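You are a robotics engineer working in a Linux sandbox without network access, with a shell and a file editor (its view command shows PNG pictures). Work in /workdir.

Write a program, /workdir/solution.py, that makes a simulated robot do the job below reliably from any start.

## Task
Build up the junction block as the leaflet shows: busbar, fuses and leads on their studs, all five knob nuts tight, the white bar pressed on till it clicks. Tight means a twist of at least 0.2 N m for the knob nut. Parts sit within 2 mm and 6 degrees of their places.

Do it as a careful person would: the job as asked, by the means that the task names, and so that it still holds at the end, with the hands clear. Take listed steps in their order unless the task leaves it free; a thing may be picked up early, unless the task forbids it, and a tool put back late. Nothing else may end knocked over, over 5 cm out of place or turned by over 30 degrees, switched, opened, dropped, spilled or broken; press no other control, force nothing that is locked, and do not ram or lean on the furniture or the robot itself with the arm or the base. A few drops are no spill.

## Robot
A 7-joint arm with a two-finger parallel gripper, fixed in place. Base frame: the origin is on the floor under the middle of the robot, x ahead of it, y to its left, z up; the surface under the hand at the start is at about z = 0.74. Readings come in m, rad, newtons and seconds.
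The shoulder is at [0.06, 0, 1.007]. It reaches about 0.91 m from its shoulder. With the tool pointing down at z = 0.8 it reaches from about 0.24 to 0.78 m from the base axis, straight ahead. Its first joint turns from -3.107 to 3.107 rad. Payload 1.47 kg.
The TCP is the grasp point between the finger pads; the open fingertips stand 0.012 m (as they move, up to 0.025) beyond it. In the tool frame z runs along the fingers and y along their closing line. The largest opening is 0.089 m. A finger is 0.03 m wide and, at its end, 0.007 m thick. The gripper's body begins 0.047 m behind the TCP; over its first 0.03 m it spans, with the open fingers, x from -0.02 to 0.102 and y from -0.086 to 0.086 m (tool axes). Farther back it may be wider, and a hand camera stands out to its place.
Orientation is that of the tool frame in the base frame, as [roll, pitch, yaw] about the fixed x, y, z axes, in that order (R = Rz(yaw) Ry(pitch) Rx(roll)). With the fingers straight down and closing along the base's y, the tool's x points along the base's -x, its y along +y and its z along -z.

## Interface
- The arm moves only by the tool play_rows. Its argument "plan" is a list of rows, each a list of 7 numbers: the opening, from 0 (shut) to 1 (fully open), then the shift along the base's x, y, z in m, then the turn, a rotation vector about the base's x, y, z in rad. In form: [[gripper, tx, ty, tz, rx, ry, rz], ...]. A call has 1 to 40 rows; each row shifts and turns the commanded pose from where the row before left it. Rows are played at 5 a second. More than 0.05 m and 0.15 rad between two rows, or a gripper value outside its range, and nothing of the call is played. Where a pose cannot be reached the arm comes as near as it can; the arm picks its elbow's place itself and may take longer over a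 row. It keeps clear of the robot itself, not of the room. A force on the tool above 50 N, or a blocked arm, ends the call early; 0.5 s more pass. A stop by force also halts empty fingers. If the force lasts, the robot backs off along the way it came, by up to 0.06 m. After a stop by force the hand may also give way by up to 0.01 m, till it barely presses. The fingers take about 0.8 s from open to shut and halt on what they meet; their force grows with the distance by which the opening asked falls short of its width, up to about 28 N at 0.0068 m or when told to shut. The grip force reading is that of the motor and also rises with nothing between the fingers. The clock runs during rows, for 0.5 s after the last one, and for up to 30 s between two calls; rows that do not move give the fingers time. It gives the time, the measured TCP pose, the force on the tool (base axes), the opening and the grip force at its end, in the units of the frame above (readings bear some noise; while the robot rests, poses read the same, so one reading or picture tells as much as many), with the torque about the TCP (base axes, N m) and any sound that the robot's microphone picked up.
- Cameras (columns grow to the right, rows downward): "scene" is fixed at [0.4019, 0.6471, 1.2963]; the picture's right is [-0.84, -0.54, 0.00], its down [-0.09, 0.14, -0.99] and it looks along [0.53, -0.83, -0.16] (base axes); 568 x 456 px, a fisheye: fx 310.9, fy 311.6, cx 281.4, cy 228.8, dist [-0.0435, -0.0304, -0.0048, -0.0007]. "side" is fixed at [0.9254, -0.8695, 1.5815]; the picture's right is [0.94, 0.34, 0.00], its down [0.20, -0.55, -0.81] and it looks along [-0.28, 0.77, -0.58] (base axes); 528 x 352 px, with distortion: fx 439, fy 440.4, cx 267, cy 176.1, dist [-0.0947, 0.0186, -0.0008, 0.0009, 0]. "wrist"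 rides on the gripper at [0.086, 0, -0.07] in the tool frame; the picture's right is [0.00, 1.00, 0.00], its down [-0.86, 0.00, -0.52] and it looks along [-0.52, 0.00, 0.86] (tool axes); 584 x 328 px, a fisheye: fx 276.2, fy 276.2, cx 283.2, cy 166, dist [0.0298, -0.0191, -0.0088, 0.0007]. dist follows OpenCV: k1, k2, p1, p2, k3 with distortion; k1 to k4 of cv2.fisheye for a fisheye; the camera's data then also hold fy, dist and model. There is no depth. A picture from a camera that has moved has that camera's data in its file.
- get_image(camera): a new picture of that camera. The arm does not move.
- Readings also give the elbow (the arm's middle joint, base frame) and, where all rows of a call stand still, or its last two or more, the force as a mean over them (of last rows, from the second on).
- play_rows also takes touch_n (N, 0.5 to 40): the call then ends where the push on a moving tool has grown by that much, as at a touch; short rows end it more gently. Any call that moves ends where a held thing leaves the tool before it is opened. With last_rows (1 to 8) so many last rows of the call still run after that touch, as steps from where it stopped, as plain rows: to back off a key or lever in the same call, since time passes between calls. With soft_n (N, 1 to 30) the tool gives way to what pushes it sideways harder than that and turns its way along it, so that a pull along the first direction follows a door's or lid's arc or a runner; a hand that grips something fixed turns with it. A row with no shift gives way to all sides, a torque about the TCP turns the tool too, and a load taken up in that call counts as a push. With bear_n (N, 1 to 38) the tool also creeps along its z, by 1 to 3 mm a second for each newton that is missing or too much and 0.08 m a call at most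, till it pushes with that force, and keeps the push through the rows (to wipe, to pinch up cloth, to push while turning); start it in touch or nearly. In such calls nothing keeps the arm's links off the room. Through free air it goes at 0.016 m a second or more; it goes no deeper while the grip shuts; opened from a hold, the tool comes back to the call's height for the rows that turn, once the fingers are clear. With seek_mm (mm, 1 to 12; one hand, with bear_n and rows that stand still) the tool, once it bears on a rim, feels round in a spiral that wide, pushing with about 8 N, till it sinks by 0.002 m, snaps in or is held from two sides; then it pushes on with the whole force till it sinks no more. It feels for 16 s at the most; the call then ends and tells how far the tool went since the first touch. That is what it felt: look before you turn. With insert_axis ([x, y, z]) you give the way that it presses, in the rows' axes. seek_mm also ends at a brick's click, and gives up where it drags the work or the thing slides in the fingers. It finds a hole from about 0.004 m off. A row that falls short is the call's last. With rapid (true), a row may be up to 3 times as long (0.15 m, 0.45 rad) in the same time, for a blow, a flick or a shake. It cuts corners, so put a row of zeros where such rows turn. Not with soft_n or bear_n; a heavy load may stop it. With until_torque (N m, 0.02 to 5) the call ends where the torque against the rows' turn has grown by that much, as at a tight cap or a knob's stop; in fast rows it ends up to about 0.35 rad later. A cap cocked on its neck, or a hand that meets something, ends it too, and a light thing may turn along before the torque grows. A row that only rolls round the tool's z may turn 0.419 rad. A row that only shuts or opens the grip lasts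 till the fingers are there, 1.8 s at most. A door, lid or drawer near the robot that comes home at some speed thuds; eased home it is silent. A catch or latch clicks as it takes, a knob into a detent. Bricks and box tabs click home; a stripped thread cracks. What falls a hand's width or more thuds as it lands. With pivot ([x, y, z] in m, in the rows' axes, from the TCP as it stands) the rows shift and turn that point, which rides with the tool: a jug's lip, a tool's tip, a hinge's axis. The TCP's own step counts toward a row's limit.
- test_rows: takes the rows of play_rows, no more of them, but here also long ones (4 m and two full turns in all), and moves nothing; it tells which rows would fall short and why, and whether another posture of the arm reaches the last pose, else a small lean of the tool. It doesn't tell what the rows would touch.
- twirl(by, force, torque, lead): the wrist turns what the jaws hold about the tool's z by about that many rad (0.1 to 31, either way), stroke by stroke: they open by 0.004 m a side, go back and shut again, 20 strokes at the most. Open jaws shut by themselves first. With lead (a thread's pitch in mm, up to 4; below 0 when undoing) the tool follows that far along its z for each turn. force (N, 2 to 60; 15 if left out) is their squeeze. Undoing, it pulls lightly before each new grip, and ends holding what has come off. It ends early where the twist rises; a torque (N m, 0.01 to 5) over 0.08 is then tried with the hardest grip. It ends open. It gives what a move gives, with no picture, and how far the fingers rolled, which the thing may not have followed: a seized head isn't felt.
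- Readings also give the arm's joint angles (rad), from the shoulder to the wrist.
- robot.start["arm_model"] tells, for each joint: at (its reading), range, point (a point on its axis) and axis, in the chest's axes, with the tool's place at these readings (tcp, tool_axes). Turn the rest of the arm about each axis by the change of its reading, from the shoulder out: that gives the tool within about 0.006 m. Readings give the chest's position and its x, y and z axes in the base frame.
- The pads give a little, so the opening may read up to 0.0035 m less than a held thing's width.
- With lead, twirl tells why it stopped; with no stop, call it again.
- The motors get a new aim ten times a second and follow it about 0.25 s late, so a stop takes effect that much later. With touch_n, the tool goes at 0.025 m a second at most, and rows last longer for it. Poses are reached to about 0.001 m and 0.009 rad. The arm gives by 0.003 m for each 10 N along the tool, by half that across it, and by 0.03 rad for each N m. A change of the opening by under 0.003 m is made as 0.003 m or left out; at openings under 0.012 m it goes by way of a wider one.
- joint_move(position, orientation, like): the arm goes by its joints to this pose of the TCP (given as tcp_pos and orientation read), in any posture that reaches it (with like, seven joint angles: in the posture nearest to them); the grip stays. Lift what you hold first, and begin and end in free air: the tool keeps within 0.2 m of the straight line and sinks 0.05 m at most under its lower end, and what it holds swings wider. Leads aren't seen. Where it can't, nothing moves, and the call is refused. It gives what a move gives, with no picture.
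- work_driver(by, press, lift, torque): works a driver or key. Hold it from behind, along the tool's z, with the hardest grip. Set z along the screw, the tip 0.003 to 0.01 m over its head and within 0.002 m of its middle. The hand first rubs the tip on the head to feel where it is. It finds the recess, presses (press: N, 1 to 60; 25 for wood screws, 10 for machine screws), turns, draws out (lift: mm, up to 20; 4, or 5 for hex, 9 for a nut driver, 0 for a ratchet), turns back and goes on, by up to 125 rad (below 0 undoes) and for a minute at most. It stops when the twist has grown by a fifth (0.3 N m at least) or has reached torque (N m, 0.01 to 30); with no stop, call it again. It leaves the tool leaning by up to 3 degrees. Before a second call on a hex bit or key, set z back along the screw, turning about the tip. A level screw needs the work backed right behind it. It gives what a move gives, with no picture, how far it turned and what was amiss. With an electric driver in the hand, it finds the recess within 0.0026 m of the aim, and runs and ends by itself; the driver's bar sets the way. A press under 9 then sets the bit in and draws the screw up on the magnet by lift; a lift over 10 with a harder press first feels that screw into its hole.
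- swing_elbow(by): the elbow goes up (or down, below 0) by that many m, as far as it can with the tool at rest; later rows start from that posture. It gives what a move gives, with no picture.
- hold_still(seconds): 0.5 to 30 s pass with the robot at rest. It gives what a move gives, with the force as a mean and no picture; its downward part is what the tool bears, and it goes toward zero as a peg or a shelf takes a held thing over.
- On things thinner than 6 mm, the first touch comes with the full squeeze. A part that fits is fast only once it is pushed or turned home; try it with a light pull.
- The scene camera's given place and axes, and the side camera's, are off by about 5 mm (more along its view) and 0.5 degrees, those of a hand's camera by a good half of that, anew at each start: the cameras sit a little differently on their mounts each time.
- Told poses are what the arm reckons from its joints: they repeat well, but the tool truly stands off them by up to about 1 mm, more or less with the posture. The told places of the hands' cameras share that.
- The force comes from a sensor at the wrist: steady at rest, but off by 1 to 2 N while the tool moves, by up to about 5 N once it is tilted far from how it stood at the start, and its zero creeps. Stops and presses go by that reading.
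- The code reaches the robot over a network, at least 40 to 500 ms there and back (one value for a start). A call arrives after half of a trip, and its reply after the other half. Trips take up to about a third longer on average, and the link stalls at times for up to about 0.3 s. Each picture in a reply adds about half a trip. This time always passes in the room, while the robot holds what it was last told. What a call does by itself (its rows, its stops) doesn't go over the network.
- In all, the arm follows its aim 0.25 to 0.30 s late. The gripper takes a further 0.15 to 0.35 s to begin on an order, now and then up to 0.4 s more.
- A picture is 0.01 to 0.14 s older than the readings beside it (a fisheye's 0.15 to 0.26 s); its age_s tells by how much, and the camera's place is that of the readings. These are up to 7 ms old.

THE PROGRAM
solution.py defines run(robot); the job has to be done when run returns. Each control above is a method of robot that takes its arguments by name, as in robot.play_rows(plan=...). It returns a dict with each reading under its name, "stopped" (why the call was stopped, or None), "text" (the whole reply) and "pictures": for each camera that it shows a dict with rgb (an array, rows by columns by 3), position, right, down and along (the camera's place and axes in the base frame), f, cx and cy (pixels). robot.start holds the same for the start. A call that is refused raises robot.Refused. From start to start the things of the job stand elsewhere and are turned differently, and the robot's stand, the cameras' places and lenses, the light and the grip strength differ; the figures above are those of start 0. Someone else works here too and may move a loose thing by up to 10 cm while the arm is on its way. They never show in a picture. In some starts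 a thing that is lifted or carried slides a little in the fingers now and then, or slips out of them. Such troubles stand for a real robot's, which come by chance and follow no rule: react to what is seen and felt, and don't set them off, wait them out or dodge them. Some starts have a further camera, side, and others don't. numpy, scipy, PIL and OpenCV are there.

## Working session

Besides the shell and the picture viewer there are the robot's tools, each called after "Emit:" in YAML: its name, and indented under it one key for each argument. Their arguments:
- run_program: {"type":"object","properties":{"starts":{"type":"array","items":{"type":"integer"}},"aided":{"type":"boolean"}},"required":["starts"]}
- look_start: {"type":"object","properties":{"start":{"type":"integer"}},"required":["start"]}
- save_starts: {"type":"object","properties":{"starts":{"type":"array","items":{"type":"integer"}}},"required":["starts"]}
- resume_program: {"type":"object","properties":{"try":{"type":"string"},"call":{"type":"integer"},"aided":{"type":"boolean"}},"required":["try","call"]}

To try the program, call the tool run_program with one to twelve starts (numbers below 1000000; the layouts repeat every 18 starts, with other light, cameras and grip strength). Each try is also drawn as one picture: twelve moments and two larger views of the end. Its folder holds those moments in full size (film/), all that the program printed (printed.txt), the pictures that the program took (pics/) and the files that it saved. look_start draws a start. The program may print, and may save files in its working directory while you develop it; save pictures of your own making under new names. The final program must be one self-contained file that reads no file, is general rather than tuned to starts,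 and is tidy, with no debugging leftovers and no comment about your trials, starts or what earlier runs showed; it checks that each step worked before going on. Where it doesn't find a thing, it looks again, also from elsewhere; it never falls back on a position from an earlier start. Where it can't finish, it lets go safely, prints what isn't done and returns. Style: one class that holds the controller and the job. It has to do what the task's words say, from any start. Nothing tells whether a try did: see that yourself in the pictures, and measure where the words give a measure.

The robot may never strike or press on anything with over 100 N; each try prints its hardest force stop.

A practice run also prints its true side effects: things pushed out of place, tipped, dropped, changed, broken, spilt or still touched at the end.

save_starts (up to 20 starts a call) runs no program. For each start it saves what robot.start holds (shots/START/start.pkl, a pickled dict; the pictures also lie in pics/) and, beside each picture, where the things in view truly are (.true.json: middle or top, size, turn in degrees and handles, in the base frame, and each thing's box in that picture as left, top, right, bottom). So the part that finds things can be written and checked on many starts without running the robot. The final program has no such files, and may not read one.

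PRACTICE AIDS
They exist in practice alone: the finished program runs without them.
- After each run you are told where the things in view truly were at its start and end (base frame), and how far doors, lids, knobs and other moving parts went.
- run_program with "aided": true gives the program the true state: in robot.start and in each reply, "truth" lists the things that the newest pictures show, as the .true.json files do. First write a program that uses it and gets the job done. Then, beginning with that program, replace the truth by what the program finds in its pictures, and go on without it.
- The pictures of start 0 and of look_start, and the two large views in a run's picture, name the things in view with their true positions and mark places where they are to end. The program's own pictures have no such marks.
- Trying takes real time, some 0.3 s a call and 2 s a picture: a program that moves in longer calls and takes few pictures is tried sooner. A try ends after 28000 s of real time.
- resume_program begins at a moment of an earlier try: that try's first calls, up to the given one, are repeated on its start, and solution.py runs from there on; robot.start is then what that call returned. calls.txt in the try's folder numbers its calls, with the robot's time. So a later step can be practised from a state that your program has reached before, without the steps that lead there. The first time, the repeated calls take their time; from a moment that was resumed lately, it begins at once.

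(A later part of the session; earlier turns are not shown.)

```bash
cd /workdir && cat dev/mk.sh && wc -l src/* && cat src/a_geometry.py
```

```text
#!/bin/bash
cat /workdir/src/[a-z]_*.py > /workdir/solution.py && python -m py_compile /workdir/solution.py && wc -l /workdir/solution.py
  237 src/a_geometry.py
  246 src/b_vision.py
  745 src/c_job.py
   80 src/z_dev.py
 1308 total
"""Builds up the junction block: busbar, two fuses, three leads, five knob nuts, white bar.

Everything is found with the wrist camera, by comparing its pictures with solid models of the
things on the table. Lengths are in mm, angles in rad, and poses are 4 x 4 matrices.
"""
from itertools import product
from types import SimpleNamespace as Record

import cv2
import numpy as np
from numpy import pi
from numpy.linalg import inv, norm

# ---------------------------------------------------------------------------------------- poses


def shift(x=0.0, y=0.0, z=0.0):
    pose = np.eye(4)
    pose[:3, 3] = x, y, z
    return pose


def turn(x=0.0, y=0.0, z=0.0):
    """The turn by the rotation vector (x, y, z)."""
    pose = np.eye(4)
    pose[:3, :3] = cv2.Rodrigues(np.array([x, y, z], float))[0]
    return pose


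def rotation_vector(pose):
    return cv2.Rodrigues(np.ascontiguousarray(pose[:3, :3]))[0].ravel()


def carried(pose, points):
    return np.asarray(points, float) @ pose[:3, :3].T + pose[:3, 3]


def bearing(vector):
    return np.arctan2(vector[1], vector[0])


def wrapped(angle):
    return (angle + pi) % (2 * pi) - pi


def tilt(pose):
    """The angle between the pose's z axis and the vertical."""
    return np.arccos(np.clip(pose[2, 2], -1, 1))


def hand(heading, pitch=0.0):
    """The tool pointing down with its camera toward heading; pitch swings the fingers that way."""
    return turn(z=heading) @ turn(y=-pitch) @ np.diag([1.0, -1.0, -1.0, 1.0])


# --------------------------------------------------------------------------------------- solids

# How each material may look in a picture that is balanced to make the mat look like MAT.
MAT = (70, 98, 84)
GREYS = [(12, 12, 12), (30, 31, 31), (52, 53, 55), (85, 85, 87), (130, 132, 134), (185, 188, 192),
         (240, 240, 240)]
LOOKS = {
    'mat': [MAT, (40, 58, 49), (105, 135, 120)],
    'black': GREYS[:3],
    'slate': GREYS[:4],
    'white': GREYS[3:],
    'steel': GREYS[2:],
    'yellow': [(200, 190, 60), (130, 118, 30), (235, 230, 120)],
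    'blue': [(43, 70, 155), (25, 40, 90), (90, 120, 190)],
    'red': [(175, 58, 55), (100, 25, 22)],
    'green': [(45, 112, 64), (55, 160, 85), (105, 175, 125)],
    'copper': [(126, 65, 29), (215, 140, 80), (70, 40, 18)],
    'brass': [(150, 115, 45), (66, 50, 20), (130, 118, 30), (70, 40, 18)],
}
MATERIALS = [*LOOKS, 'any']
SAMPLES = sorted({rgb for looks in LOOKS.values() for rgb in looks})
SAMPLE_USE = np.array([[rgb in looks for looks in LOOKS.values()] for rgb in SAMPLES], np.float32)


def prism(bottom, top, material):
    """The convex solid between two polygons. With the material None it is a hole."""
    bottom, top = np.array(bottom, float), np.array(top, float)
    n = len(bottom)
    i, j = np.arange(n), np.roll(np.arange(n), -1)
    corners = np.vstack([bottom, top])
    normals = np.vstack([np.cross(bottom[j] - bottom, top - bottom)]
                        + [np.cross(end[1] - end[0], end[2] - end[1]) for end in (bottom, top)])
    on_face = np.vstack([bottom, bottom[:1], top[:1]])
    outward = np.sign(((on_face - corners.mean(0)) * normals).sum(1))
    normals *= (outward / norm(normals, axis=1))[:, None]
    return Record(
        corners=corners, material=material,
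        planes=np.c_[normals, -(normals * on_face).sum(1)],
        edges=np.vstack([np.c_[i, j], np.c_[i + n, j + n], np.c_[j, j + n]]),
        edge_faces=np.vstack([np.c_[i, np.full(n, n)], np.c_[i, np.full(n, n + 1)], np.c_[i, j]]))


def box(xs, ys, zs, material, inset=(0, 0)):
    """A box whose bottom and top may be drawn in all round."""
    (x0, x1), (y0, y1) = sorted(xs), sorted(ys)
    return prism(*[[(x0 + c, y0 + c, z), (x1 - c, y0 + c, z), (x1 - c, y1 - c, z),
                    (x0 + c, y1 - c, z)] for z, c in zip(zs, inset)], material)


def bevelled_box(xs, ys, zs, material, bevel):
    return [box(xs, ys, (zs[0], zs[1] - bevel), material),
            box(xs, ys, (zs[1] - bevel, zs[1]), material, (0, bevel))]


def ring(radius, sides):
    angles = np.arange(sides) * 2 * pi / sides
    return radius * np.c_[np.cos(angles), np.sin(angles)]


def post(x, y, zs, radius, material, top_radius=None):
    """An upright cylinder or cone."""
    return prism(*[np.c_[ring(r, 24) + (x, y), np.full(24, z)]
                   for z, r in zip(zs, (radius, top_radius or radius))], material)


def rod(xs, z, radius, material, sides=24):
    """A cylinder along x."""
    return prism(*[np.c_[np.full(sides, x), ring(radius, sides) + (0, z)] for x in xs], material)


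def between(a, b, spacing):
    """Evenly spread points on the lines from the points a to the points b."""
    count = int(np.ceil(np.max(norm(b - a, axis=-1)) / spacing))
    return (a + np.multiply.outer((np.arange(count) + 0.5) / count, b - a)).reshape(-1, 3)


def model(solids, spacing=3.0):
    """A shape: its solids, points on their edges for the camera and on their skin for the hand."""
    marks, skin = [], []
    for solid in solids:
        for (a, b), faces in zip(solid.corners[solid.edges], solid.planes[solid.edge_faces]):
            sharp = faces[0, :3] @ faces[1, :3] < 0.75
            if sharp or solid.material:
                marks += [[*point, *(b - a) / norm(b - a), *faces.ravel(), sharp,
                           solid.material is None] for point in between(a, b, spacing / 2)]
        if solid.material:
            ends = np.split(solid.corners, 2)
            rims = [np.vstack([end, between(end, np.roll(end, 1, 0), spacing)]) for end in ends]
            skin += rims + [between(rim, rim.mean(0), 2 * spacing) for rim in rims]
            skin.append(between(*ends, spacing))
    skin = np.vstack(skin)
    skin = skin[np.unique((skin / spacing * 1.5).round(), axis=0, return_index=True)[1]]
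    corners = np.vstack([solid.corners for solid in solids if solid.material])
    low, high = corners.min(0), corners.max(0)
    return Record(solids=solids, marks=np.array(marks), skin=skin, corners=corners, low=low,
                  high=high, middle=(low + high) / 2, radius=norm(high - low) / 2)


# --------------------------------------------------------------------------------------- things

DECK = 30.0
STUDS = [(0, 55, 40), (0, 0, 40), (0, -55, 40), (-51, 55, 43), (-51, -55, 43)]


def block_model():
    """The origin lies on the table under the middle rear stud; x points away from the cradle."""
    solids = [box((-153.6, 32.6), (-107.7, 107.7), (0, 7.6), 'white'),
              *bevelled_box((-73, 22.6), (-88, 88), (7.6, DECK), 'slate', 3),
              box((-144, -73), (-88, 88), (7.6, 20.6), 'slate'),
              box((-144, -128), (-88, 88), (20.6, 44.2), 'slate')]
    for x, y, seat in STUDS:
        solids += [post(x, y, (DECK, seat), 11, 'slate'),
                   post(x, y, (seat, seat + 13.2), 4, 'steel')]
    for side in (1, -1):
        solids += [box((-144, -128), (side * a, side * b), (44.2, 59), 'slate')
                   for a, b in ((7.25, 47.75), (62.25, 88))]
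        solids += [post(-136, side * 77, (59, 66.2), 3.6, 'steel'),
                   post(-136, side * 77, (66.2, 70), 3.6, 'steel', 2)]
        solids += [post(x, side * 101.5, (7.6, 10.5), 3.5, 'slate') for x in (-147, 25.8)]
    return model(solids, 4.0)


def busbar_model():
    return model([box((-67, 67), (-10, 10), (0, 3), 'copper')]
                 + [post(x, 0, (0, 3), 4.5, None) for x in (-55, 0, 55)])


def fuse_model(colour):
    solids = bevelled_box((-14, 14), (-9.5, 9.5), (0, 13.6), colour, 1.5)
    for side in (1, -1):
        solids += [box((side * 14, side * 20.7), (-7, 7), (3, 4.1), 'steel'),
                   post(side * 25.5, 0, (3, 4.1), 8.5, 'steel'),
                   post(side * 25.5, 0, (3, 4.1), 4.4, None)]
    return model(solids)


def lead_model(colour, length):
    """The origin lies under the middle of the ring; the cable runs along -x."""
    return model([post(0, 0, (0, 2.4), 9, 'steel'), post(0, 0, (0, 2.4), 4.35, None),
                  box((-14, -6.2), (-6.5, 6.5), (0, 2.4), 'steel'),
                  rod((-26, -14), 6.3, 6, 'steel', 6), rod((-48.5, -26), 6.3, 6.5, 'black'),
                  rod((16 - length, -48.5), 6.3, 6.3, colour),
                  rod((5 - length, 16 - length), 6.3, 6.3, 'white'),
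                  rod((-length, 5 - length), 6.3, 6.3, colour)])


def nut_model():
    return model([post(0, 0, (0, 2.5), 7.8, 'brass'), post(0, 0, (2.5, 15), 8, 'black'),
                  post(0, 0, (15, 26), 13.45, 'black'),
                  post(0, 0, (26, 27.5), 13.45, 'black', 12)])


def bar_model():
    return model([box((-88, 88), (-8, 8), (0, 14), 'white')]
                 + [post(x, 0, (0, 14), 3.9, None) for x in (-77, 77)])


def leaflet_model(material):
    """The origin lies in the middle of the foot of the printed face, which leans toward +x."""
    section = [(0, 0), (193, 0), (160, 265)]
    return model([prism(*[[(x, y, z) for x, z in section] for y in (-210, 210)], material)], 8.0)


def finger_boxes(opening):
    """Low and high corners of the boxes that make up the finger on the tool's +y side."""
    tip = np.interp(opening, [31, 53, 70, 89], [TIP, 22.9, 19, 12.6])
    return np.array([[(-half, opening / 2, -47), (half, opening / 2 + thick, tip - back)]
                     for half, thick, back in ((15, 7, 0), (15, 12.5, 13), (19, 22, 36),
                                               (20, 45, 52))])


TIP = 25.3
FULL_OPENING = 88.8
HAND_BOXES = np.array([[(-20, 0, -77), (102, 86, -47)], [(-45, 0, -280), (45, 50, -77)],
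                       [(-45, 0, -130), (120, 86, -77)]], float)

SHAPES = {'block': block_model(), 'board': model([box((-100, 100), (-47.5, 47.5), (0, 8), 'white')]),
          'busbar': busbar_model(), 'nut': nut_model(), 'bar': bar_model(),
          **{colour + ' fuse': fuse_model(colour) for colour in ('blue', 'yellow', 'green')},
          **{colour + ' lead': lead_model(colour, length)
             for colour, length in (('blue', 135), ('yellow', 135), ('red', 186))}}
```

```bash
cd /workdir && cat src/b_vision.py
```

```text
# --------------------------------------------------------------------------------------- vision


def project(view, points):
    """The pixels of points in a fisheye picture."""
    x, y, z = np.moveaxis(carried(inv(view.camera), points), -1, 0)
    across = np.hypot(x, y) + 1e-9
    angle = np.minimum(np.arctan2(across, z), 1.25)
    scale = angle * np.polyval([*view.dist[::-1], 1], angle * angle) / across
    return np.stack([x * scale, y * scale], -1) * view.focal + view.centre


def in_picture(view, pixels):
    size = np.array(view.image.shape[1::-1])
    return (((pixels > 2) & (pixels < size - 3)).all(-1)
            & (norm((pixels - view.centre) / view.focal, axis=-1) < 1.0))


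def sampled(view, pixels):
    return cv2.remap(view.image, pixels.astype(np.float32), None, cv2.INTER_CUBIC)


def material_odds(rgb):
    """For each pixel, how well it goes with each of the MATERIALS, from 0 to 1."""
    def features(colours):
        r, g, b = np.moveaxis(np.log(np.maximum(colours, 0, dtype=np.float32) + 10), -1, 0)
        return np.stack([r - g, b - g, (r + g + b) * 0.15], -1)

    seen, known = features(rgb), features(np.array(SAMPLES, np.float32))
    nearness = (2 * seen @ known.T - (known * known).sum(1)) / 0.012
    odds = np.exp(nearness - nearness.max(-1, keepdims=True))
    odds = odds @ SAMPLE_USE / odds.sum(-1, keepdims=True)
    return np.dstack([odds, np.ones_like(odds[..., 0])])


def grid(centre, half, step):
    """A level square of cells, on which pictures and models are compared."""
    count = 2 * int(half / step) + 1
    return Record(corner=np.array(centre[:2]) - count // 2 * step, z=centre[2], step=step,
                  count=count)


def paint(area, eye, things, ground=-1):
    """The material that the things show in each cell of the area, as seen from the eye."""
    canvas = np.full((area.count, area.count), ground, np.int16)
    solids = [(carried(thing.pose, solid.corners), solid)
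              for thing in things for solid in thing.shape.solids if solid.material]
    ceiling = eye[2] - 10
    for corners, solid in sorted(solids, key=lambda entry: entry[0][:, 2].max()):
        below = corners[:, 2] < ceiling
        if not below.all():
            a, b = np.moveaxis(corners[solid.edges[np.ptp(1 * below[solid.edges], 1) > 0]], 1, 0)
            corners = np.vstack([corners[below],
                                 a + (b - a) * (ceiling - a[:, 2:]) / (b - a)[:, 2:]])
        if below.any():
            flat = eye[:2] + (corners - eye)[:, :2] * (area.z - eye[2]) / (corners - eye)[:, 2:]
            cells = ((flat - area.corner) / area.step * 16).round().astype(np.int32)
            cv2.fillConvexPoly(canvas, cv2.convexHull(cells), MATERIALS.index(solid.material),
                               shift=4)
    return canvas


def evidence(view, area, known):
    """How much better each material explains each cell than the known things do, how well it
    goes with the cell at all, and how sharply the cell is seen."""
    x, y = np.meshgrid(*(area.corner[:, None] + np.arange(area.count) * area.step))
    points, eye = np.dstack([x, y, np.full_like(x, area.z)]), view.camera[:3, 3]
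    pixels = project(view, points)
    odds = material_odds(sampled(view, pixels))
    expected = paint(area, eye, known, MATERIALS.index('any'))
    gain = odds - np.take_along_axis(odds, expected[..., None], 2)
    seen = in_picture(view, pixels) & (paint(area, eye, [view.fingers]) < 0)
    sharpness = seen * (eye[2] - area.z) / norm(points - eye, axis=2) ** 3
    return gain, odds, sharpness.astype(np.float32)


def mosaic(views, area, known):
    """The gain and the odds of several views, merged, by the material's name."""
    total = weight = 0
    for view in views:
        gain, odds, sharpness = evidence(view, area, known)
        total, weight = total + np.stack([gain, odds]) * sharpness[..., None], weight + sharpness
    return [dict(zip(MATERIALS, np.moveaxis(layers, 2, 0) / np.maximum(weight, 1e-12)))
            for layers in total]


def blobs(area, mask, width):
    """The outlines of the patches of a mask that are at least so wide, the largest first."""
    kernel = cv2.getStructuringElement(cv2.MORPH_ELLIPSE, (int(width / area.step) | 1,) * 2)
    mask = cv2.morphologyEx(mask.astype(np.uint8), cv2.MORPH_CLOSE, np.ones((3, 3)))
    mask = cv2.morphologyEx(mask, cv2.MORPH_OPEN, kernel)
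    found = cv2.findContours(mask, cv2.RETR_EXTERNAL, cv2.CHAIN_APPROX_NONE)[0]
    return [(outline[:, 0] * area.step + area.corner).astype(np.float32)
            for outline in sorted(found, key=cv2.contourArea, reverse=True)]


def match(shape, poses, span, step, views, known):
    """Slides the shape, in each of the poses, up to span over the table, and returns the place that
    explains the views best: its pose, its score, the part of its silhouette that is news and the
    part that has the right colour."""
    slack = int(span / step)
    centre = np.mean([carried(pose, shape.middle) for pose in poses], 0)
    inner = grid(centre, 1.4 * shape.radius + 15, step)
    outer = grid(centre, (inner.count // 2 + slack + 0.5) * step, step)
    layers = []
    for view in views:
        if in_picture(view, project(view, carried(poses[0], shape.corners))).any():
            gain, odds, sharpness = evidence(view, outer, known)
            weight = (sharpness > 0) * sharpness.max()
            layers.append((view.camera[:3, 3], gain * weight[..., None], odds, weight))
    results = []
    for pose in poses if layers else []:
        scores, stamps = np.zeros((2 * slack + 1,) * 2), []
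        for eye, gain, _, _ in layers:
            stamps.append(paint(inner, eye, [Record(shape=shape, pose=pose)]))
            for material in np.unique(stamps[-1])[1:]:
                stamp = np.uint8(stamps[-1] == material)
                x, y, w, h = cv2.boundingRect(stamp)
                scores += cv2.matchTemplate(
                    gain[y:y + h + 2 * slack, x:x + w + 2 * slack, material].astype(np.float32),
                    np.float32(stamp[y:y + h, x:x + w]), cv2.TM_CCORR)
        row, column = np.unravel_index(scores.argmax(), scores.shape)
        size, right = 1e-12, 0
        for (_, _, odds, weight), stamp in zip(layers, stamps):
            y, x = np.nonzero(stamp >= 0)
            size += weight[y + row, x + column].sum()
            right += weight[y + row, x + column] @ odds[y + row, x + column, stamp[y, x]]
        results.append(Record(pose=shift((column - slack) * step, (row - slack) * step) @ pose,
                              score=scores.max() * step ** 2, news=scores.max() / size,
                              right=right / size))
    return sorted(results, key=lambda result: -result.score)


def hidden(points, eye, things):
    """Which points the things hide from the eye."""
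    def crossing(solid):
        start, slope = local @ solid.planes[:, :3].T + solid.planes[:, 3], ray @ solid.planes[:, :3].T
        reach = -start / np.where(abs(slope) < 1e-9, 1e-9, slope)
        return (np.where(slope < 0, reach, 0).max(1).clip(0),
                np.where(slope >= 0, reach, length[:, None]).min(1))

    result, length = np.zeros(len(points), bool), norm(eye - points, axis=1)
    for thing in things:
        local = carried(inv(thing.pose), points)
        ray = (carried(inv(thing.pose), eye) - local) / length[:, None]
        along = ((thing.shape.middle - local) * ray).sum(1).clip(0)
        if norm(local + ray * along[:, None] - thing.shape.middle, axis=1).min() > thing.shape.radius:
            continue
        holes = [crossing(solid) for solid in thing.shape.solids if not solid.material]
        for enter, leave in (crossing(solid) for solid in thing.shape.solids if solid.material):
            blocked = leave - enter > 0.2
            for opens, closes in holes:
                blocked &= (opens - enter > 0.2) | (leave - closes > 0.2)
            result |= blocked
    return result


def visible_marks(view, thing, known):
    """The points on the thing's edges that show in the view, and the edges' directions."""
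    marks, eye = thing.shape.marks, view.camera[:3, 3]
    first, second = (marks[:, 6:14].reshape(-1, 2, 4) @ (inv(thing.pose) @ [*eye, 1]) > 0).T
    marks = marks[(first != second) | (marks[:, 14] > 0) & (first | (marks[:, 15] > 0))]
    marks = marks[in_picture(view, project(view, carried(thing.pose, marks[:, :3])))]
    if len(marks):
        marks = marks[~hidden(carried(thing.pose, marks[:, :3]), eye, [thing, view.fingers, *known])]
    return marks[:, :6]


def edge_offsets(view, pixels, normals, search):
    """How far along the normals the picture's edges lie from the pixels, and how clear they are."""
    steps = np.arange(-search - 1, search + 1.01, 0.5)
    lines = pixels[:, None] + steps[:, None] * normals[:, None]
    sideways = normals[:, None, ::-1] * [-1, 1]
    profile = np.mean([sampled(view, lines + side * sideways) for side in (-1, 0, 1)], 0).clip(0)
    slope, light_slope = (norm(p[:, 2:] - p[:, :-2], axis=2) for p in (profile, profile ** 2.2))
    peaks = (slope[:, 1:-1] >= slope[:, :-2]) & (slope[:, 1:-1] > slope[:, 2:])
    merit = peaks * slope[:, 1:-1] * np.exp(-0.7 * (steps[2:-2] / search) ** 2)
    row, best = np.arange(len(pixels)), merit.argmax(1) + 1
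    strength = slope[row, best] * (merit.max(1) > 0)
    # Blur acts on light, not on pixel values, so the edge lies where the light changes fastest.
    for _ in range(2):
        best += light_slope[row[:, None], best[:, None] + [-1, 0, 1]].argmax(1) - 1
        best = best.clip(1, slope.shape[1] - 2)
    before, at, after = (light_slope[row, best + k] for k in (-1, 0, 1))
    fraction = 0.25 * (before - after) / np.minimum(before - 2 * at + after, -1e-6)
    return steps[best + 1] + fraction.clip(-0.3, 0.3), np.minimum(strength / 15, 1) * (strength > 4)


def fit_edges(shape, pose, views, known, freedom, axes=None, mount_freedom=(1e-6,) * 6,
              searches=(4, 3, 2, 1.5)):
    """Moves the shape till its edges lie on those in the views. The freedoms tell how far it may
    be off along and about the axes, and how far the camera may be off on its mount. Returns the
    pose, the correction of the mount and the part of the edges that was found."""
    axes = shift(*carried(pose, shape.middle)) if axes is None else axes
    stiffness = 1 / np.r_[freedom, mount_freedom] ** 2
    sights = [(view, visible_marks(view, Record(shape=shape, pose=pose), known)) for view in views]
    sights = [(view, marks) for view, marks in sights if len(marks)]
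    state, fit = np.zeros(12), Record(pose=pose, mount=np.eye(4), support=0.0)
    for search in searches if sights else []:
        rows = []
        for view, marks in sights:
            view = Record(**{**vars(view), 'camera': view.camera @ fit.mount})
            points = carried(fit.pose, marks[:, :3])
            pixels = project(view, points)
            motion = np.dstack([project(view, points + 0.1 * axis) - pixels for axis in np.eye(3)]) * 10
            normals = np.einsum('nij,nj->ni', motion, marks[:, 3:] @ fit.pose[:3, :3].T)[:, ::-1] * [-1, 1]
            normals /= norm(normals, axis=1, keepdims=True) + 1e-12
            pull = np.einsum('ni,nij->nj', normals, motion)
            levers = [sign * part @ frame[:3, :3] for frame, sign in ((axes, 1), (view.camera, -1))
                      for part in (pull, np.cross(points - frame[:3, 3], pull))]
            rows.append(np.column_stack([*levers, *edge_offsets(view, pixels, normals, search)]))
        rows = np.vstack(rows)
        lever, offsets, clarity, change = rows[:, :12], rows[:, 12], rows[:, 13], np.zeros(12)
        for _ in range(6):
            weight = clarity / (1 + ((offsets - lever @ change) / (0.3 * search)) ** 2) ** 2
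            change = np.linalg.solve(lever.T @ (lever * weight[:, None]) + np.diag(stiffness),
                                     lever.T @ (weight * offsets) - stiffness * state)
        state += change
        fit = Record(pose=axes @ shift(*state[:3]) @ turn(*state[3:6]) @ inv(axes) @ pose,
                     mount=shift(*state[6:9]) @ turn(*state[9:]),
                     support=np.mean(clarity * (abs(offsets - lever @ change) < 0.7)))
    return fit


def make_view(picture, tool, opening, balance, mount):
    """A picture with its camera, and the fingers that stand in its way."""
    camera = np.eye(4)
    camera[:3] = np.c_[picture['right'], picture['down'], picture['along'],
                       1000 * np.array(picture['position'])]
    solids = [box(corners[:, 0], side * corners[:, 1], corners[:, 2], 'any')
              for corners in finger_boxes(opening + 1) for side in (1, -1)]
    fingers = Record(pose=tool, shape=Record(solids=solids, middle=np.zeros(3), radius=150))
    return Record(image=cv2.GaussianBlur(np.float32(picture['rgb']), (0, 0), 0.5) * balance,
                  camera=camera @ mount, fingers=fingers, dist=picture['dist'],
                  focal=np.array([picture['f'], picture['fy']]),
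                  centre=np.array([picture['cx'], picture['cy']]))


def colour_balance(views):
    """The gains for red, green and blue that make the mat look like MAT."""
    pixels = np.vstack([view.image[::4, ::4].reshape(-1, 3) for view in views])
    red, green, blue = pixels.T
    greenish = (green > 1.15 * red) & (green > 0.95 * blue) & (green > 35)
    return np.float32(MAT / np.median(pixels[greenish], 0))
```

```bash
cd /workdir && sed -n 1,420p src/c_job.py
```

```text
# ------------------------------------------------------------------------------------------ job

SHOULDER = np.array([60.0, 0.0, 1007.0])
ARM_REACH = 642.0       # from the shoulder to the wrist, with the elbow not quite straight
WRIST = (247.0, 76.0)   # how far the wrist lies behind the TCP, and off the tool's axis
ROLL_LIMIT = 2.7        # of the camera, either way from pointing away from the shoulder
PITCH_LIMITS = (-0.52, 1.08)
THREAD = 1.25           # the studs' pitch
STROKE = 4.9            # one turn of the wrist on a nut

# The leaflet's steps in their order: each part and its place in the block's frame.
STEPS = [('busbar', shift(0, 0, 40) @ turn(z=pi / 2)),
         ('blue fuse', shift(-25.5, -55, 40)), ('yellow fuse', shift(-25.5, 55, 40)),
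         ('blue lead', shift(-51, -55, 44.1)), ('yellow lead', shift(-51, 55, 44.1)),
         ('red lead', shift(0, 0, 43.3)),
         ('nut', shift(0, 55, 44.1)), ('nut', shift(0, 0, 45.4)), ('nut', shift(0, -55, 44.1)),
         ('nut', shift(-51, 55, 46.5)), ('nut', shift(-51, -55, 46.5)),
         ('bar', shift(-136, 0, 59) @ turn(z=pi / 2))]

# For each kind of part: its width in the jaws, the point that is gripped, how far the fingertips
# pass that point, other places along the part to grip it by, its turns onto itself, and how far
# over its place it hangs clear of the studs.
KINDS = {
    'busbar': Record(width=20, point=(0, 0, 1.5), depth=4, others=(-25, 25), turns=2, hover=21),
    'fuse': Record(width=19, point=(0, 0, 6.8), depth=1.8, others=(-8, 8), turns=2, hover=20),
    'lead': Record(width=13, point=(-44, 0, 6.3), depth=4.8, others=(12, -25, -55), turns=1,
                   hover=22),
    'nut': Record(width=26.6, point=(0, 0, 20.5), depth=4.5, others=(), turns=24, hover=15),
    'bar': Record(width=16, point=(0, 0, 7), depth=4, others=(-65, -35, 35, 65), turns=2, hover=17),
}
NECK = Record(width=16, point=(0, 0, 4), depth=3.5)

LYING = (3, 3, 1e-3, 1e-4, 1e-4, 0.05)      # how far a pose may be off, for fit_edges
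LOOSE = (3, 3, 3, 0.1, 0.1, 0.1)
SETTLED = (0.5, 0.5, 1e-3, 1e-4, 1e-4, 0.002)
GRIPPED = (0.6, 0.2, 0.3, 0.003, 0.01, 0.003)
SLIPPED = (3, 0.2, 3, 0.01, 0.1, 0.01)


def telling_materials(name):
    return {'block': ['slate'], 'board': ['white'], 'busbar': ['copper'], 'bar': ['white'],
            'nut': ['black', 'brass']}.get(name, name.split()[:1])


def lowest(thing):
    return carried(thing.pose, thing.shape.corners)[:, 2].min()


def middle(thing):
    return carried(thing.pose, thing.shape.middle)


def resting(shape, attitude, x, y, z):
    """The pose of the shape in that attitude, with its middle over (x, y), standing at height z."""
    centre = carried(attitude, shape.middle)
    return shift(x - centre[0], y - centre[1], z - carried(attitude, shape.corners)[:, 2].min()) @ attitude


def arm_state(tool):
    """The tool's azimuth, radius and height round the shoulder, its roll and its lean."""
    offset = tool[:3, 3] - SHOULDER
    local = turn(z=-bearing(offset)) @ tool
    axis = np.cross([0, 0, -1], local[:3, 2])
    lean = axis / (norm(axis) + 1e-12) * (pi - tilt(tool))
    roll = bearing((turn(*-lean) @ local)[:3, 0])
    return np.array([bearing(offset), norm(offset[:2]), tool[2, 3], roll, *lean[:2]])


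def arm_pose(azimuth, radius, z, roll, lean_x, lean_y):
    return (shift(*SHOULDER[:2]) @ turn(z=azimuth) @ shift(radius, 0, z) @ turn(lean_x, lean_y)
            @ hand(roll))


def wrist(tool):
    side = carried(inv(tool), SHOULDER)[:2]
    return carried(tool, [*side / norm(side) * WRIST[1], -WRIST[0]])


def in_reach(tool):
    return 230 < norm(wrist(tool) - SHOULDER) < ARM_REACH and abs(arm_state(tool)[3]) < ROLL_LIMIT


def straight(start, end, step, angle=0.14):
    """Poses from start to end, at most step and angle apart."""
    move, rotation = end[:3, 3] - start[:3, 3], rotation_vector(end @ inv(start))
    count = max(1, int(np.ceil(max(norm(move) / step, norm(rotation) / angle))))
    return [shift(*start[:3, 3] + part * move) @ turn(*part * rotation) @ shift(*-start[:3, 3]) @ start
            for part in np.arange(1, count + 1) / count]


def box_distance(points, low, high):
    outside = np.maximum(np.maximum(low - points, points - high), 0)
    return np.sqrt(np.einsum('ij,ij->i', outside, outside).min(initial=1e4))


class JunctionBlockJob:
    """Moves the arm, keeps track of the things on the table and does the leaflet's steps.

    A step that meets a setback raises RuntimeError; the part is then looked for and taken anew.
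    """

    def __init__(self, robot):
        self.robot = robot
        self.note(robot.start)
        self.aim = self.tool            # the commanded pose
        self.opening = FULL_OPENING     # the commanded opening
        self.balance = np.ones(3, np.float32)
        self.mount = np.eye(4)          # from the camera's told place to its true one
        self.camera_on_tool = inv(self.tool) @ self.view_of(robot.start).camera
        self.table_z = 740.0
        self.table = self.block = None
        self.things = []                # all that stands on the table
        self.held = None                # the part in the jaws; its grip is its pose in the tool
        self.to_do = list(STEPS)

    # ------------------------------------------------------------------------------------ moving

    def note(self, reply):
        roll, pitch, yaw = reply['orientation']
        self.tool = (shift(*1000 * np.array(reply['tcp_pos'])) @ turn(z=yaw) @ turn(y=pitch)
                     @ turn(x=roll))
        self.width = 1000 * reply['grip_width']
        self.reply = reply

    def play(self, poses, still=0, **options):
        """Moves the tool through the poses and tells whether it got to the last."""
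        poses = [self.aim, *poses]
        poses += poses[-1:] * still
        for first in range(0, len(poses) - 1, 40):
            batch = poses[first:first + 41]
            self.note(self.robot.play_rows(plan=self.rows(batch), **options))
            if self.reply['stopped'] or not self.is_at(batch[-1]):
                self.aim = self.tool
                return False
            self.aim = batch[-1]
        return True

    def rows(self, poses):
        return [[float(value) for value in (self.opening / FULL_OPENING, *(b - a)[:3, 3] / 1000,
                                            *rotation_vector(b @ inv(a)))]
                for a, b in zip(poses, poses[1:])]

    def is_at(self, pose):
        error = inv(pose) @ self.tool
        return norm(error[:3, 3]) < 4 and norm(rotation_vector(error)) < 0.04

    def glide(self, goal, step=15):
        """A short straight move through free air."""
        if not self.play(straight(self.aim, goal, step), still=2):
            raise RuntimeError(f'a move ended early ({self.reply["stopped"]})')

    def lower(self, z, touch):
        """Goes straight down to the height z or till it touches; tells how far short it stopped."""
        start = self.aim
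        near, goal = (shift(z=min(z + above - start[2, 3], 0)) @ start for above in (10, 0))
        if not self.play(straight(start, near, 5) + straight(near, goal, 2), touch_n=touch):
            self.aim = shift(z=self.tool[2, 3] - start[2, 3]) @ start
        return self.aim[2, 3] - z

    def set_opening(self, opening):
        self.opening = min(opening, FULL_OPENING)
        self.play([], still=2)

    def cloud(self, without=None):
        """Points on the skin of all that the hand has to keep clear of."""
        points = np.vstack([np.zeros((0, 3))] + [carried(thing.pose, thing.shape.skin)
                                                 for thing in self.known(without, self.held)])
        return points[points[:, 2] > self.table_z + 1]

    def clearance(self, tool, opening, cloud, load=None):
        """How near the hand in that pose, with the part in it, comes to the points."""
        points = carried(inv(tool), cloud)
        gap = norm(cloud - wrist(tool), axis=1).min(initial=200) - 55
        if load:
            gap = min(gap, box_distance(carried(inv(load.grip), points), load.shape.low, load.shape.high))
        points[:, 1] = abs(points[:, 1])
        points = points[(points[:, 1] < 130) & (abs(points[:, 0] - 40) < 120)]
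        return min(gap, *(box_distance(points, *corners)
                          for corners in (*finger_boxes(opening), *HAND_BOXES)))

    def headroom(self, tool):
        """How far the hand's body and the wrist stay over the table."""
        corners = [corner for low, high in HAND_BOXES for corner in product(
            (low[0], high[0]), (-high[1], high[1]), (low[2], high[2]))]
        return min(carried(tool, corners)[:, 2].min(), wrist(tool)[2] - 55) - self.table_z

    def route(self, goal):
        """A way to the goal, up, round the shoulder and down, that keeps clear of everything."""
        start, end, cloud = arm_state(self.aim), arm_state(goal), self.cloud()
        if start[3] * self.reply['joint angles'][6] > 1:
            start[3] -= np.sign(start[3]) * 2 * pi
        opening = max(self.opening, self.width)

        def leg(a, b, fineness=1):
            d = b - a
            count = int(np.ceil(fineness * max(norm([d[0] * max(a[1], b[1]), d[1], d[2]]) / 40,
                                               (abs(d[0] + d[3]) + norm(d[4:]) * (1 + abs(d[0]))) / 0.14)))
            return [arm_pose(*a + d * (i + 1) / count) for i in range(count)]

        def is_free(tool):
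            loads = [Record(pose=tool @ self.held.grip, shape=self.held.shape)] if self.held else []
            return (norm(wrist(tool) - SHOULDER) < ARM_REACH + 3 and self.headroom(tool) > 30
                    and all(lowest(load) > self.table_z + 25 for load in loads)
                    and self.clearance(tool, opening, cloud, self.held) > 7)

        for radius, rise in product((900, 520, 420), (0, 15, 30, 50, 80, 120)):
            z = max(start[2], end[2]) + rise
            stops = [[state[0], r, z, *state[3:]] for state, r in (
                (start, start[1]), (start, min(start[1], radius)),
                (end, min(end[1], radius)), (end, end[1]))]
            stops = np.array([start, *stops, end])
            if all(is_free(tool) for a, b in zip(stops[1:4], stops[2:5]) for tool in leg(a, b, 2)):
                return [tool for a, b in zip(stops, stops[1:]) for tool in leg(a, b)] or [goal]
        return None

    def travel(self, goal, then=None):
        """Goes to the goal if there is a way to it, and on from it to then; tells if there was."""
        way = self.route(goal)
        if way is None:
            return False
        trial = [self.aim, *way[::-1][::len(way) // 36 + 1][::-1], goal if then is None else then]
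        if 'would fall short' in self.robot.test_rows(plan=self.rows(trial)):
            return False
        if not self.play(way, still=2):
            raise RuntimeError(f'a move ended early ({self.reply["stopped"]})')
        # Stops leave the commanded pose uncertain; the poses reached in free air bring it back.
        error = inv(self.aim) @ self.tool
        self.aim = self.aim @ shift(*0.3 * error[:3, 3]) @ turn(*0.3 * rotation_vector(error))
        return True

    # ----------------------------------------------------------------------------------- looking

    def view_of(self, reply):
        return make_view(reply['pictures']['wrist'], self.tool, self.width, self.balance, self.mount)

    def look(self):
        return self.view_of(self.robot.get_image(camera='wrist'))

    def known(self, *without):
        return [thing for thing in self.things if all(thing is not other for other in without)]

    def scenery(self, *without):
        return [self.table, *self.known(*without)]

    def look_around(self):
        """Pictures of the whole table, from high up."""
        self.opening, views = FULL_OPENING, []
        stops = list(zip(np.radians(np.arange(-72, 73, 24)), [0.9, 0.6] * 4))
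        for azimuth, lean in stops if arm_state(self.aim)[0] < 0 else stops[::-1]:
            if self.travel(arm_pose(azimuth, 440, self.table_z + 330, 0, 0, -lean)):
                views.append(self.look())
        return views

    def look_at(self, target, count, distance, without=None):
        """Pictures of a point from so many sides."""
        self.opening, views, cloud = FULL_OPENING, [], self.cloud()
        choices = []
        for roll, pitch, farther in product(np.arange(-2.4, 2.5, 0.4), (0, 0.3, 0.6, 0.9), (1, 1.25, 1.6)):
            tool = hand(bearing(target - SHOULDER) + roll, pitch)
            camera = tool @ self.camera_on_tool
            tool = shift(*target - carried(camera, (0, 0, distance * farther))) @ tool
            eye = carried(tool, self.camera_on_tool[:3, 3])
            if in_reach(tool) and self.clearance(tool, FULL_OPENING, cloud) > 20:
                covered = hidden(target + np.c_[ring(10, 6), np.zeros(6)], eye, self.known(without))
                choices.append(Record(tool=tool, ray=camera[:3, 2], roll=roll,
                                      cost=pitch + 2 * (farther - 1) + 4 * covered.mean()))
        rays = []
        while choices and len(views) < count:
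            roll = arm_state(self.aim)[3]
            choices.sort(key=lambda choice: choice.cost + 0.15 * abs(choice.roll - roll) + sum(
                5 * max(0.75 - norm(choice.ray - ray), 0) for ray in rays))
            choice = choices.pop(0)
            if self.travel(choice.tool):
                views.append(self.look())
                rays.append(choice.ray)
        return views

    def add(self, name, shape, pose):
        self.things.append(Record(name=name, shape=shape, pose=pose, kind=KINDS.get(name.split()[-1]),
                                  grip=None, done=False))
        return self.things[-1]

    def search(self, name, shape, views, area, gain, width, without=None):
        """The best place for the shape among the unexplained patches of its material, or None."""
        known, results = self.scenery(without), []
        attitudes = [turn(z=yaw) for yaw in np.linspace(0, 2 * pi, 72, endpoint=False)]
        if name == 'nut':
            attitudes = [np.eye(4), turn(x=pi)]
        z = self.table_z + (18 if name == 'busbar' else 0)
        mask = sum(gain[material].clip(0) for material in telling_materials(name)) > 0.35
        for outline in blobs(area, mask, width)[:10]:
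            centre, sides, _ = cv2.minAreaRect(outline)
            if max(sides) > 0.4 * shape.radius and norm(centre - SHOULDER[:2]) < 930:
                poses = [resting(shape, attitude, *centre, z) for attitude in attitudes]
                step = max(1.5, shape.radius / 40)
                results += match(shape, poses, 25 + 0.3 * shape.radius, step, views, known)[:1]
        results = [result for result in results if result.news > 0.3 and result.right > 0.55]
        if not results:
            return None
        best = max(results, key=lambda result: result.news + result.right)
        return fit_edges(shape, best.pose, views, known[1:], LYING, searches=(3, 2, 1.5)).pose

    def read_table(self, views):
        """Finds the table, the block and all that is in the way."""
        area = grid((300, 0, self.table_z), 950, 4)
        mats = blobs(area, mosaic(views, area, [])[1]['mat'] > 0.5, 20)
        if not mats:
            raise RuntimeError('the table was not found')
        (x, y), (length, depth), angle = cv2.minAreaRect(mats[0])
        top = box((4 - length / 2, length / 2 - 4), (4 - depth / 2, depth / 2 - 4), (-1, 0), 'mat')
        self.table = Record(shape=model([top], 200),
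                            pose=shift(x, y, self.table_z) @ turn(z=np.radians(angle)))
        self.things = []
        gain = mosaic(views, area, self.scenery())[0]
        pose = self.search('block', SHAPES['block'], views, area, gain, 100)
        if pose is None:
            raise RuntimeError('the block was not found')
        self.block = self.add('block', SHAPES['block'], pose)
        for outline in blobs(area, gain['white'] > 0.4, 20)[:1]:
            leaflet = leaflet_model('white')
            poses = [resting(leaflet, turn(z=yaw), *outline.mean(0), self.table_z)
                     for yaw in np.arange(0, 2 * pi, 0.07)]
            pose = match(leaflet, poses, 200, 8, views, self.scenery())[0].pose
            pose = fit_edges(leaflet, pose, views, self.things, (10, 10, *LYING[2:]),
                             searches=(8, 5, 3, 2)).pose
            self.add('leaflet', leaflet_model('any'), pose)
        gain = mosaic(views, area, self.scenery())[0]
        pose = self.search('board', SHAPES['board'], views, area, gain, 30)
        if pose is not None:
            self.add('board', SHAPES['board'], pose)
        gain = mosaic(views, area, self.scenery())[0]
        for outline in blobs(area, gain['any'] * (gain['mat'] == 0) > 0.6, 44):
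            corners = cv2.boxPoints(cv2.minAreaRect(outline))
            corners += 12 * (corners - corners.mean(0)) / norm(corners - corners.mean(0), axis=1)[:, None]
            solid = prism(*[np.c_[corners, np.full(4, z)] for z in (0, 110)], 'any')
            self.add('clutter', model([solid], 10), shift(z=self.table_z))

    def find_parts(self, views):
        """Adds the parts that are not yet known."""
        area = grid((300, 0, self.table_z + 10), 950, 3)
        gain = mosaic(views, area, self.scenery())[0]
        names = [name for name, _ in STEPS] + ['green fuse']
        for name in sorted(set(names), key=lambda name: (-SHAPES[name].radius, name)):
            for _ in range(names.count(name) - sum(thing.name == name for thing in self.things)):
                pose = self.search(name, SHAPES[name], views, area, gain, 12 if name == 'nut' else 7)
                if pose is not None:
                    self.add(name, SHAPES[name], pose)

    def calibrate(self):
        """Measures the block from all sides, and with it how the camera sits on its mount."""
        block = self.block
        views = self.look_at(carried(block.pose, (-50, 0, 40)), 4, 210, block)
        fit = fit_edges(block.shape, block.pose, views, self.known(block), (5, 5, 3, *LYING[3:]),
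                        mount_freedom=(3, 3, 3, 0.01, 0.01, 0.01), searches=(10, 7, 5, 3, 2, 1.5))
        if fit.support < 0.3:
            raise RuntimeError('the block could not be measured')
        block.pose = fit.pose
        self.opening = 0
        deck = block.pose @ shift(-45, 0, DECK + TIP) @ hand(0)
        if not self.travel(shift(z=35) @ deck) or self.lower(deck[2, 3] - 8, 3) < 1:
            raise RuntimeError('the height of the block could not be felt')
        self.play([], still=5, bear_n=3)
        self.aim = shift(z=self.tool[2, 3] - self.aim[2, 3]) @ self.aim
        self.table_z = self.tool[2, 3] - TIP - DECK
        self.glide(shift(z=45) @ self.aim)
        for thing in self.scenery():
            thing.pose[2, 3] = self.table_z
        for view in views:
            view.camera = view.camera @ fit.mount
        refit = fit_edges(block.shape, block.pose, views, self.known(block), LYING,
                          mount_freedom=(2, 2, 2, 0.005, 0.005, 0.005))
        block.pose, self.mount = refit.pose, fit.mount @ refit.mount

    def take_stock(self):
        """Finds everything on the table."""
        views = self.look_around()
        self.balance = colour_balance(views)
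        for view in views:
            view.image *= self.balance
        self.read_table(views)
        self.calibrate()
        for view in views:
            view.camera = view.camera @ self.mount
        for thing in self.things:
            if thing.name in ('board', 'leaflet'):
                thing.pose = fit_edges(thing.shape, thing.pose, views, self.known(thing), LYING).pose
        self.find_parts(views)

    def identify(self, part, views):
        """Works out how the part lies near its known place; tells whether it is there."""
        shape, centre, known = part.shape, middle(part), self.scenery(part)
        cloud = self.cloud(part)
        distance = norm(cloud[:, :2] - centre[:2], axis=1)
        heights = {round(cloud[distance < reach, 2].max(initial=self.table_z) - self.table_z)
                   for reach in (0, 5, 10, 18)} | ({18} if part.name == 'busbar' else set())
        if part.name == 'nut':
            attitudes = [np.eye(4), turn(x=pi)] + [
                turn(z=yaw) @ turn(y=lean) for yaw in np.arange(16) * pi / 8 for lean in (1.23, pi / 2)]
        else:
            attitudes = [turn(z=bearing(part.pose[:, 0]) + yaw + half)
                         for yaw in np.arange(-0.2, 0.21, 0.05) for half in (0, pi)[:3 - part.kind.turns]]
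        poses = [resting(shape, attitude, *centre[:2], self.table_z + height)
                 for attitude in attitudes for height in heights]
        step = max(0.8, shape.radius / 70)
        fits = []
        for guess in match(shape, poses, 16, step, views, known)[:4]:
            pose = match(shape, [guess.pose], 4, step, views, known)[0].pose
            for freedom, doubt in ((LYING, 0), (LOOSE, 0.08)):
                fit = fit_edges(shape, pose, views, known[1:], freedom)
                fit.fill = match(shape, [fit.pose], step, step, views, known)[0]
                fit.merit = fit.support + fit.fill.right - doubt
                fits.append(fit)
        for fit in fits:
            fit.merit += fit.fill.score / max(max(other.fill.score for other in fits), 1e-9)
        best = max(fits, key=lambda fit: fit.merit, default=None)
        trace('identify', part.name, best, fits, self)
        if best is None or best.fill.right < 0.7 or best.fill.news < 0.15 or best.support < 0.25:
            return False
        part.pose = best.pose
        return True
```

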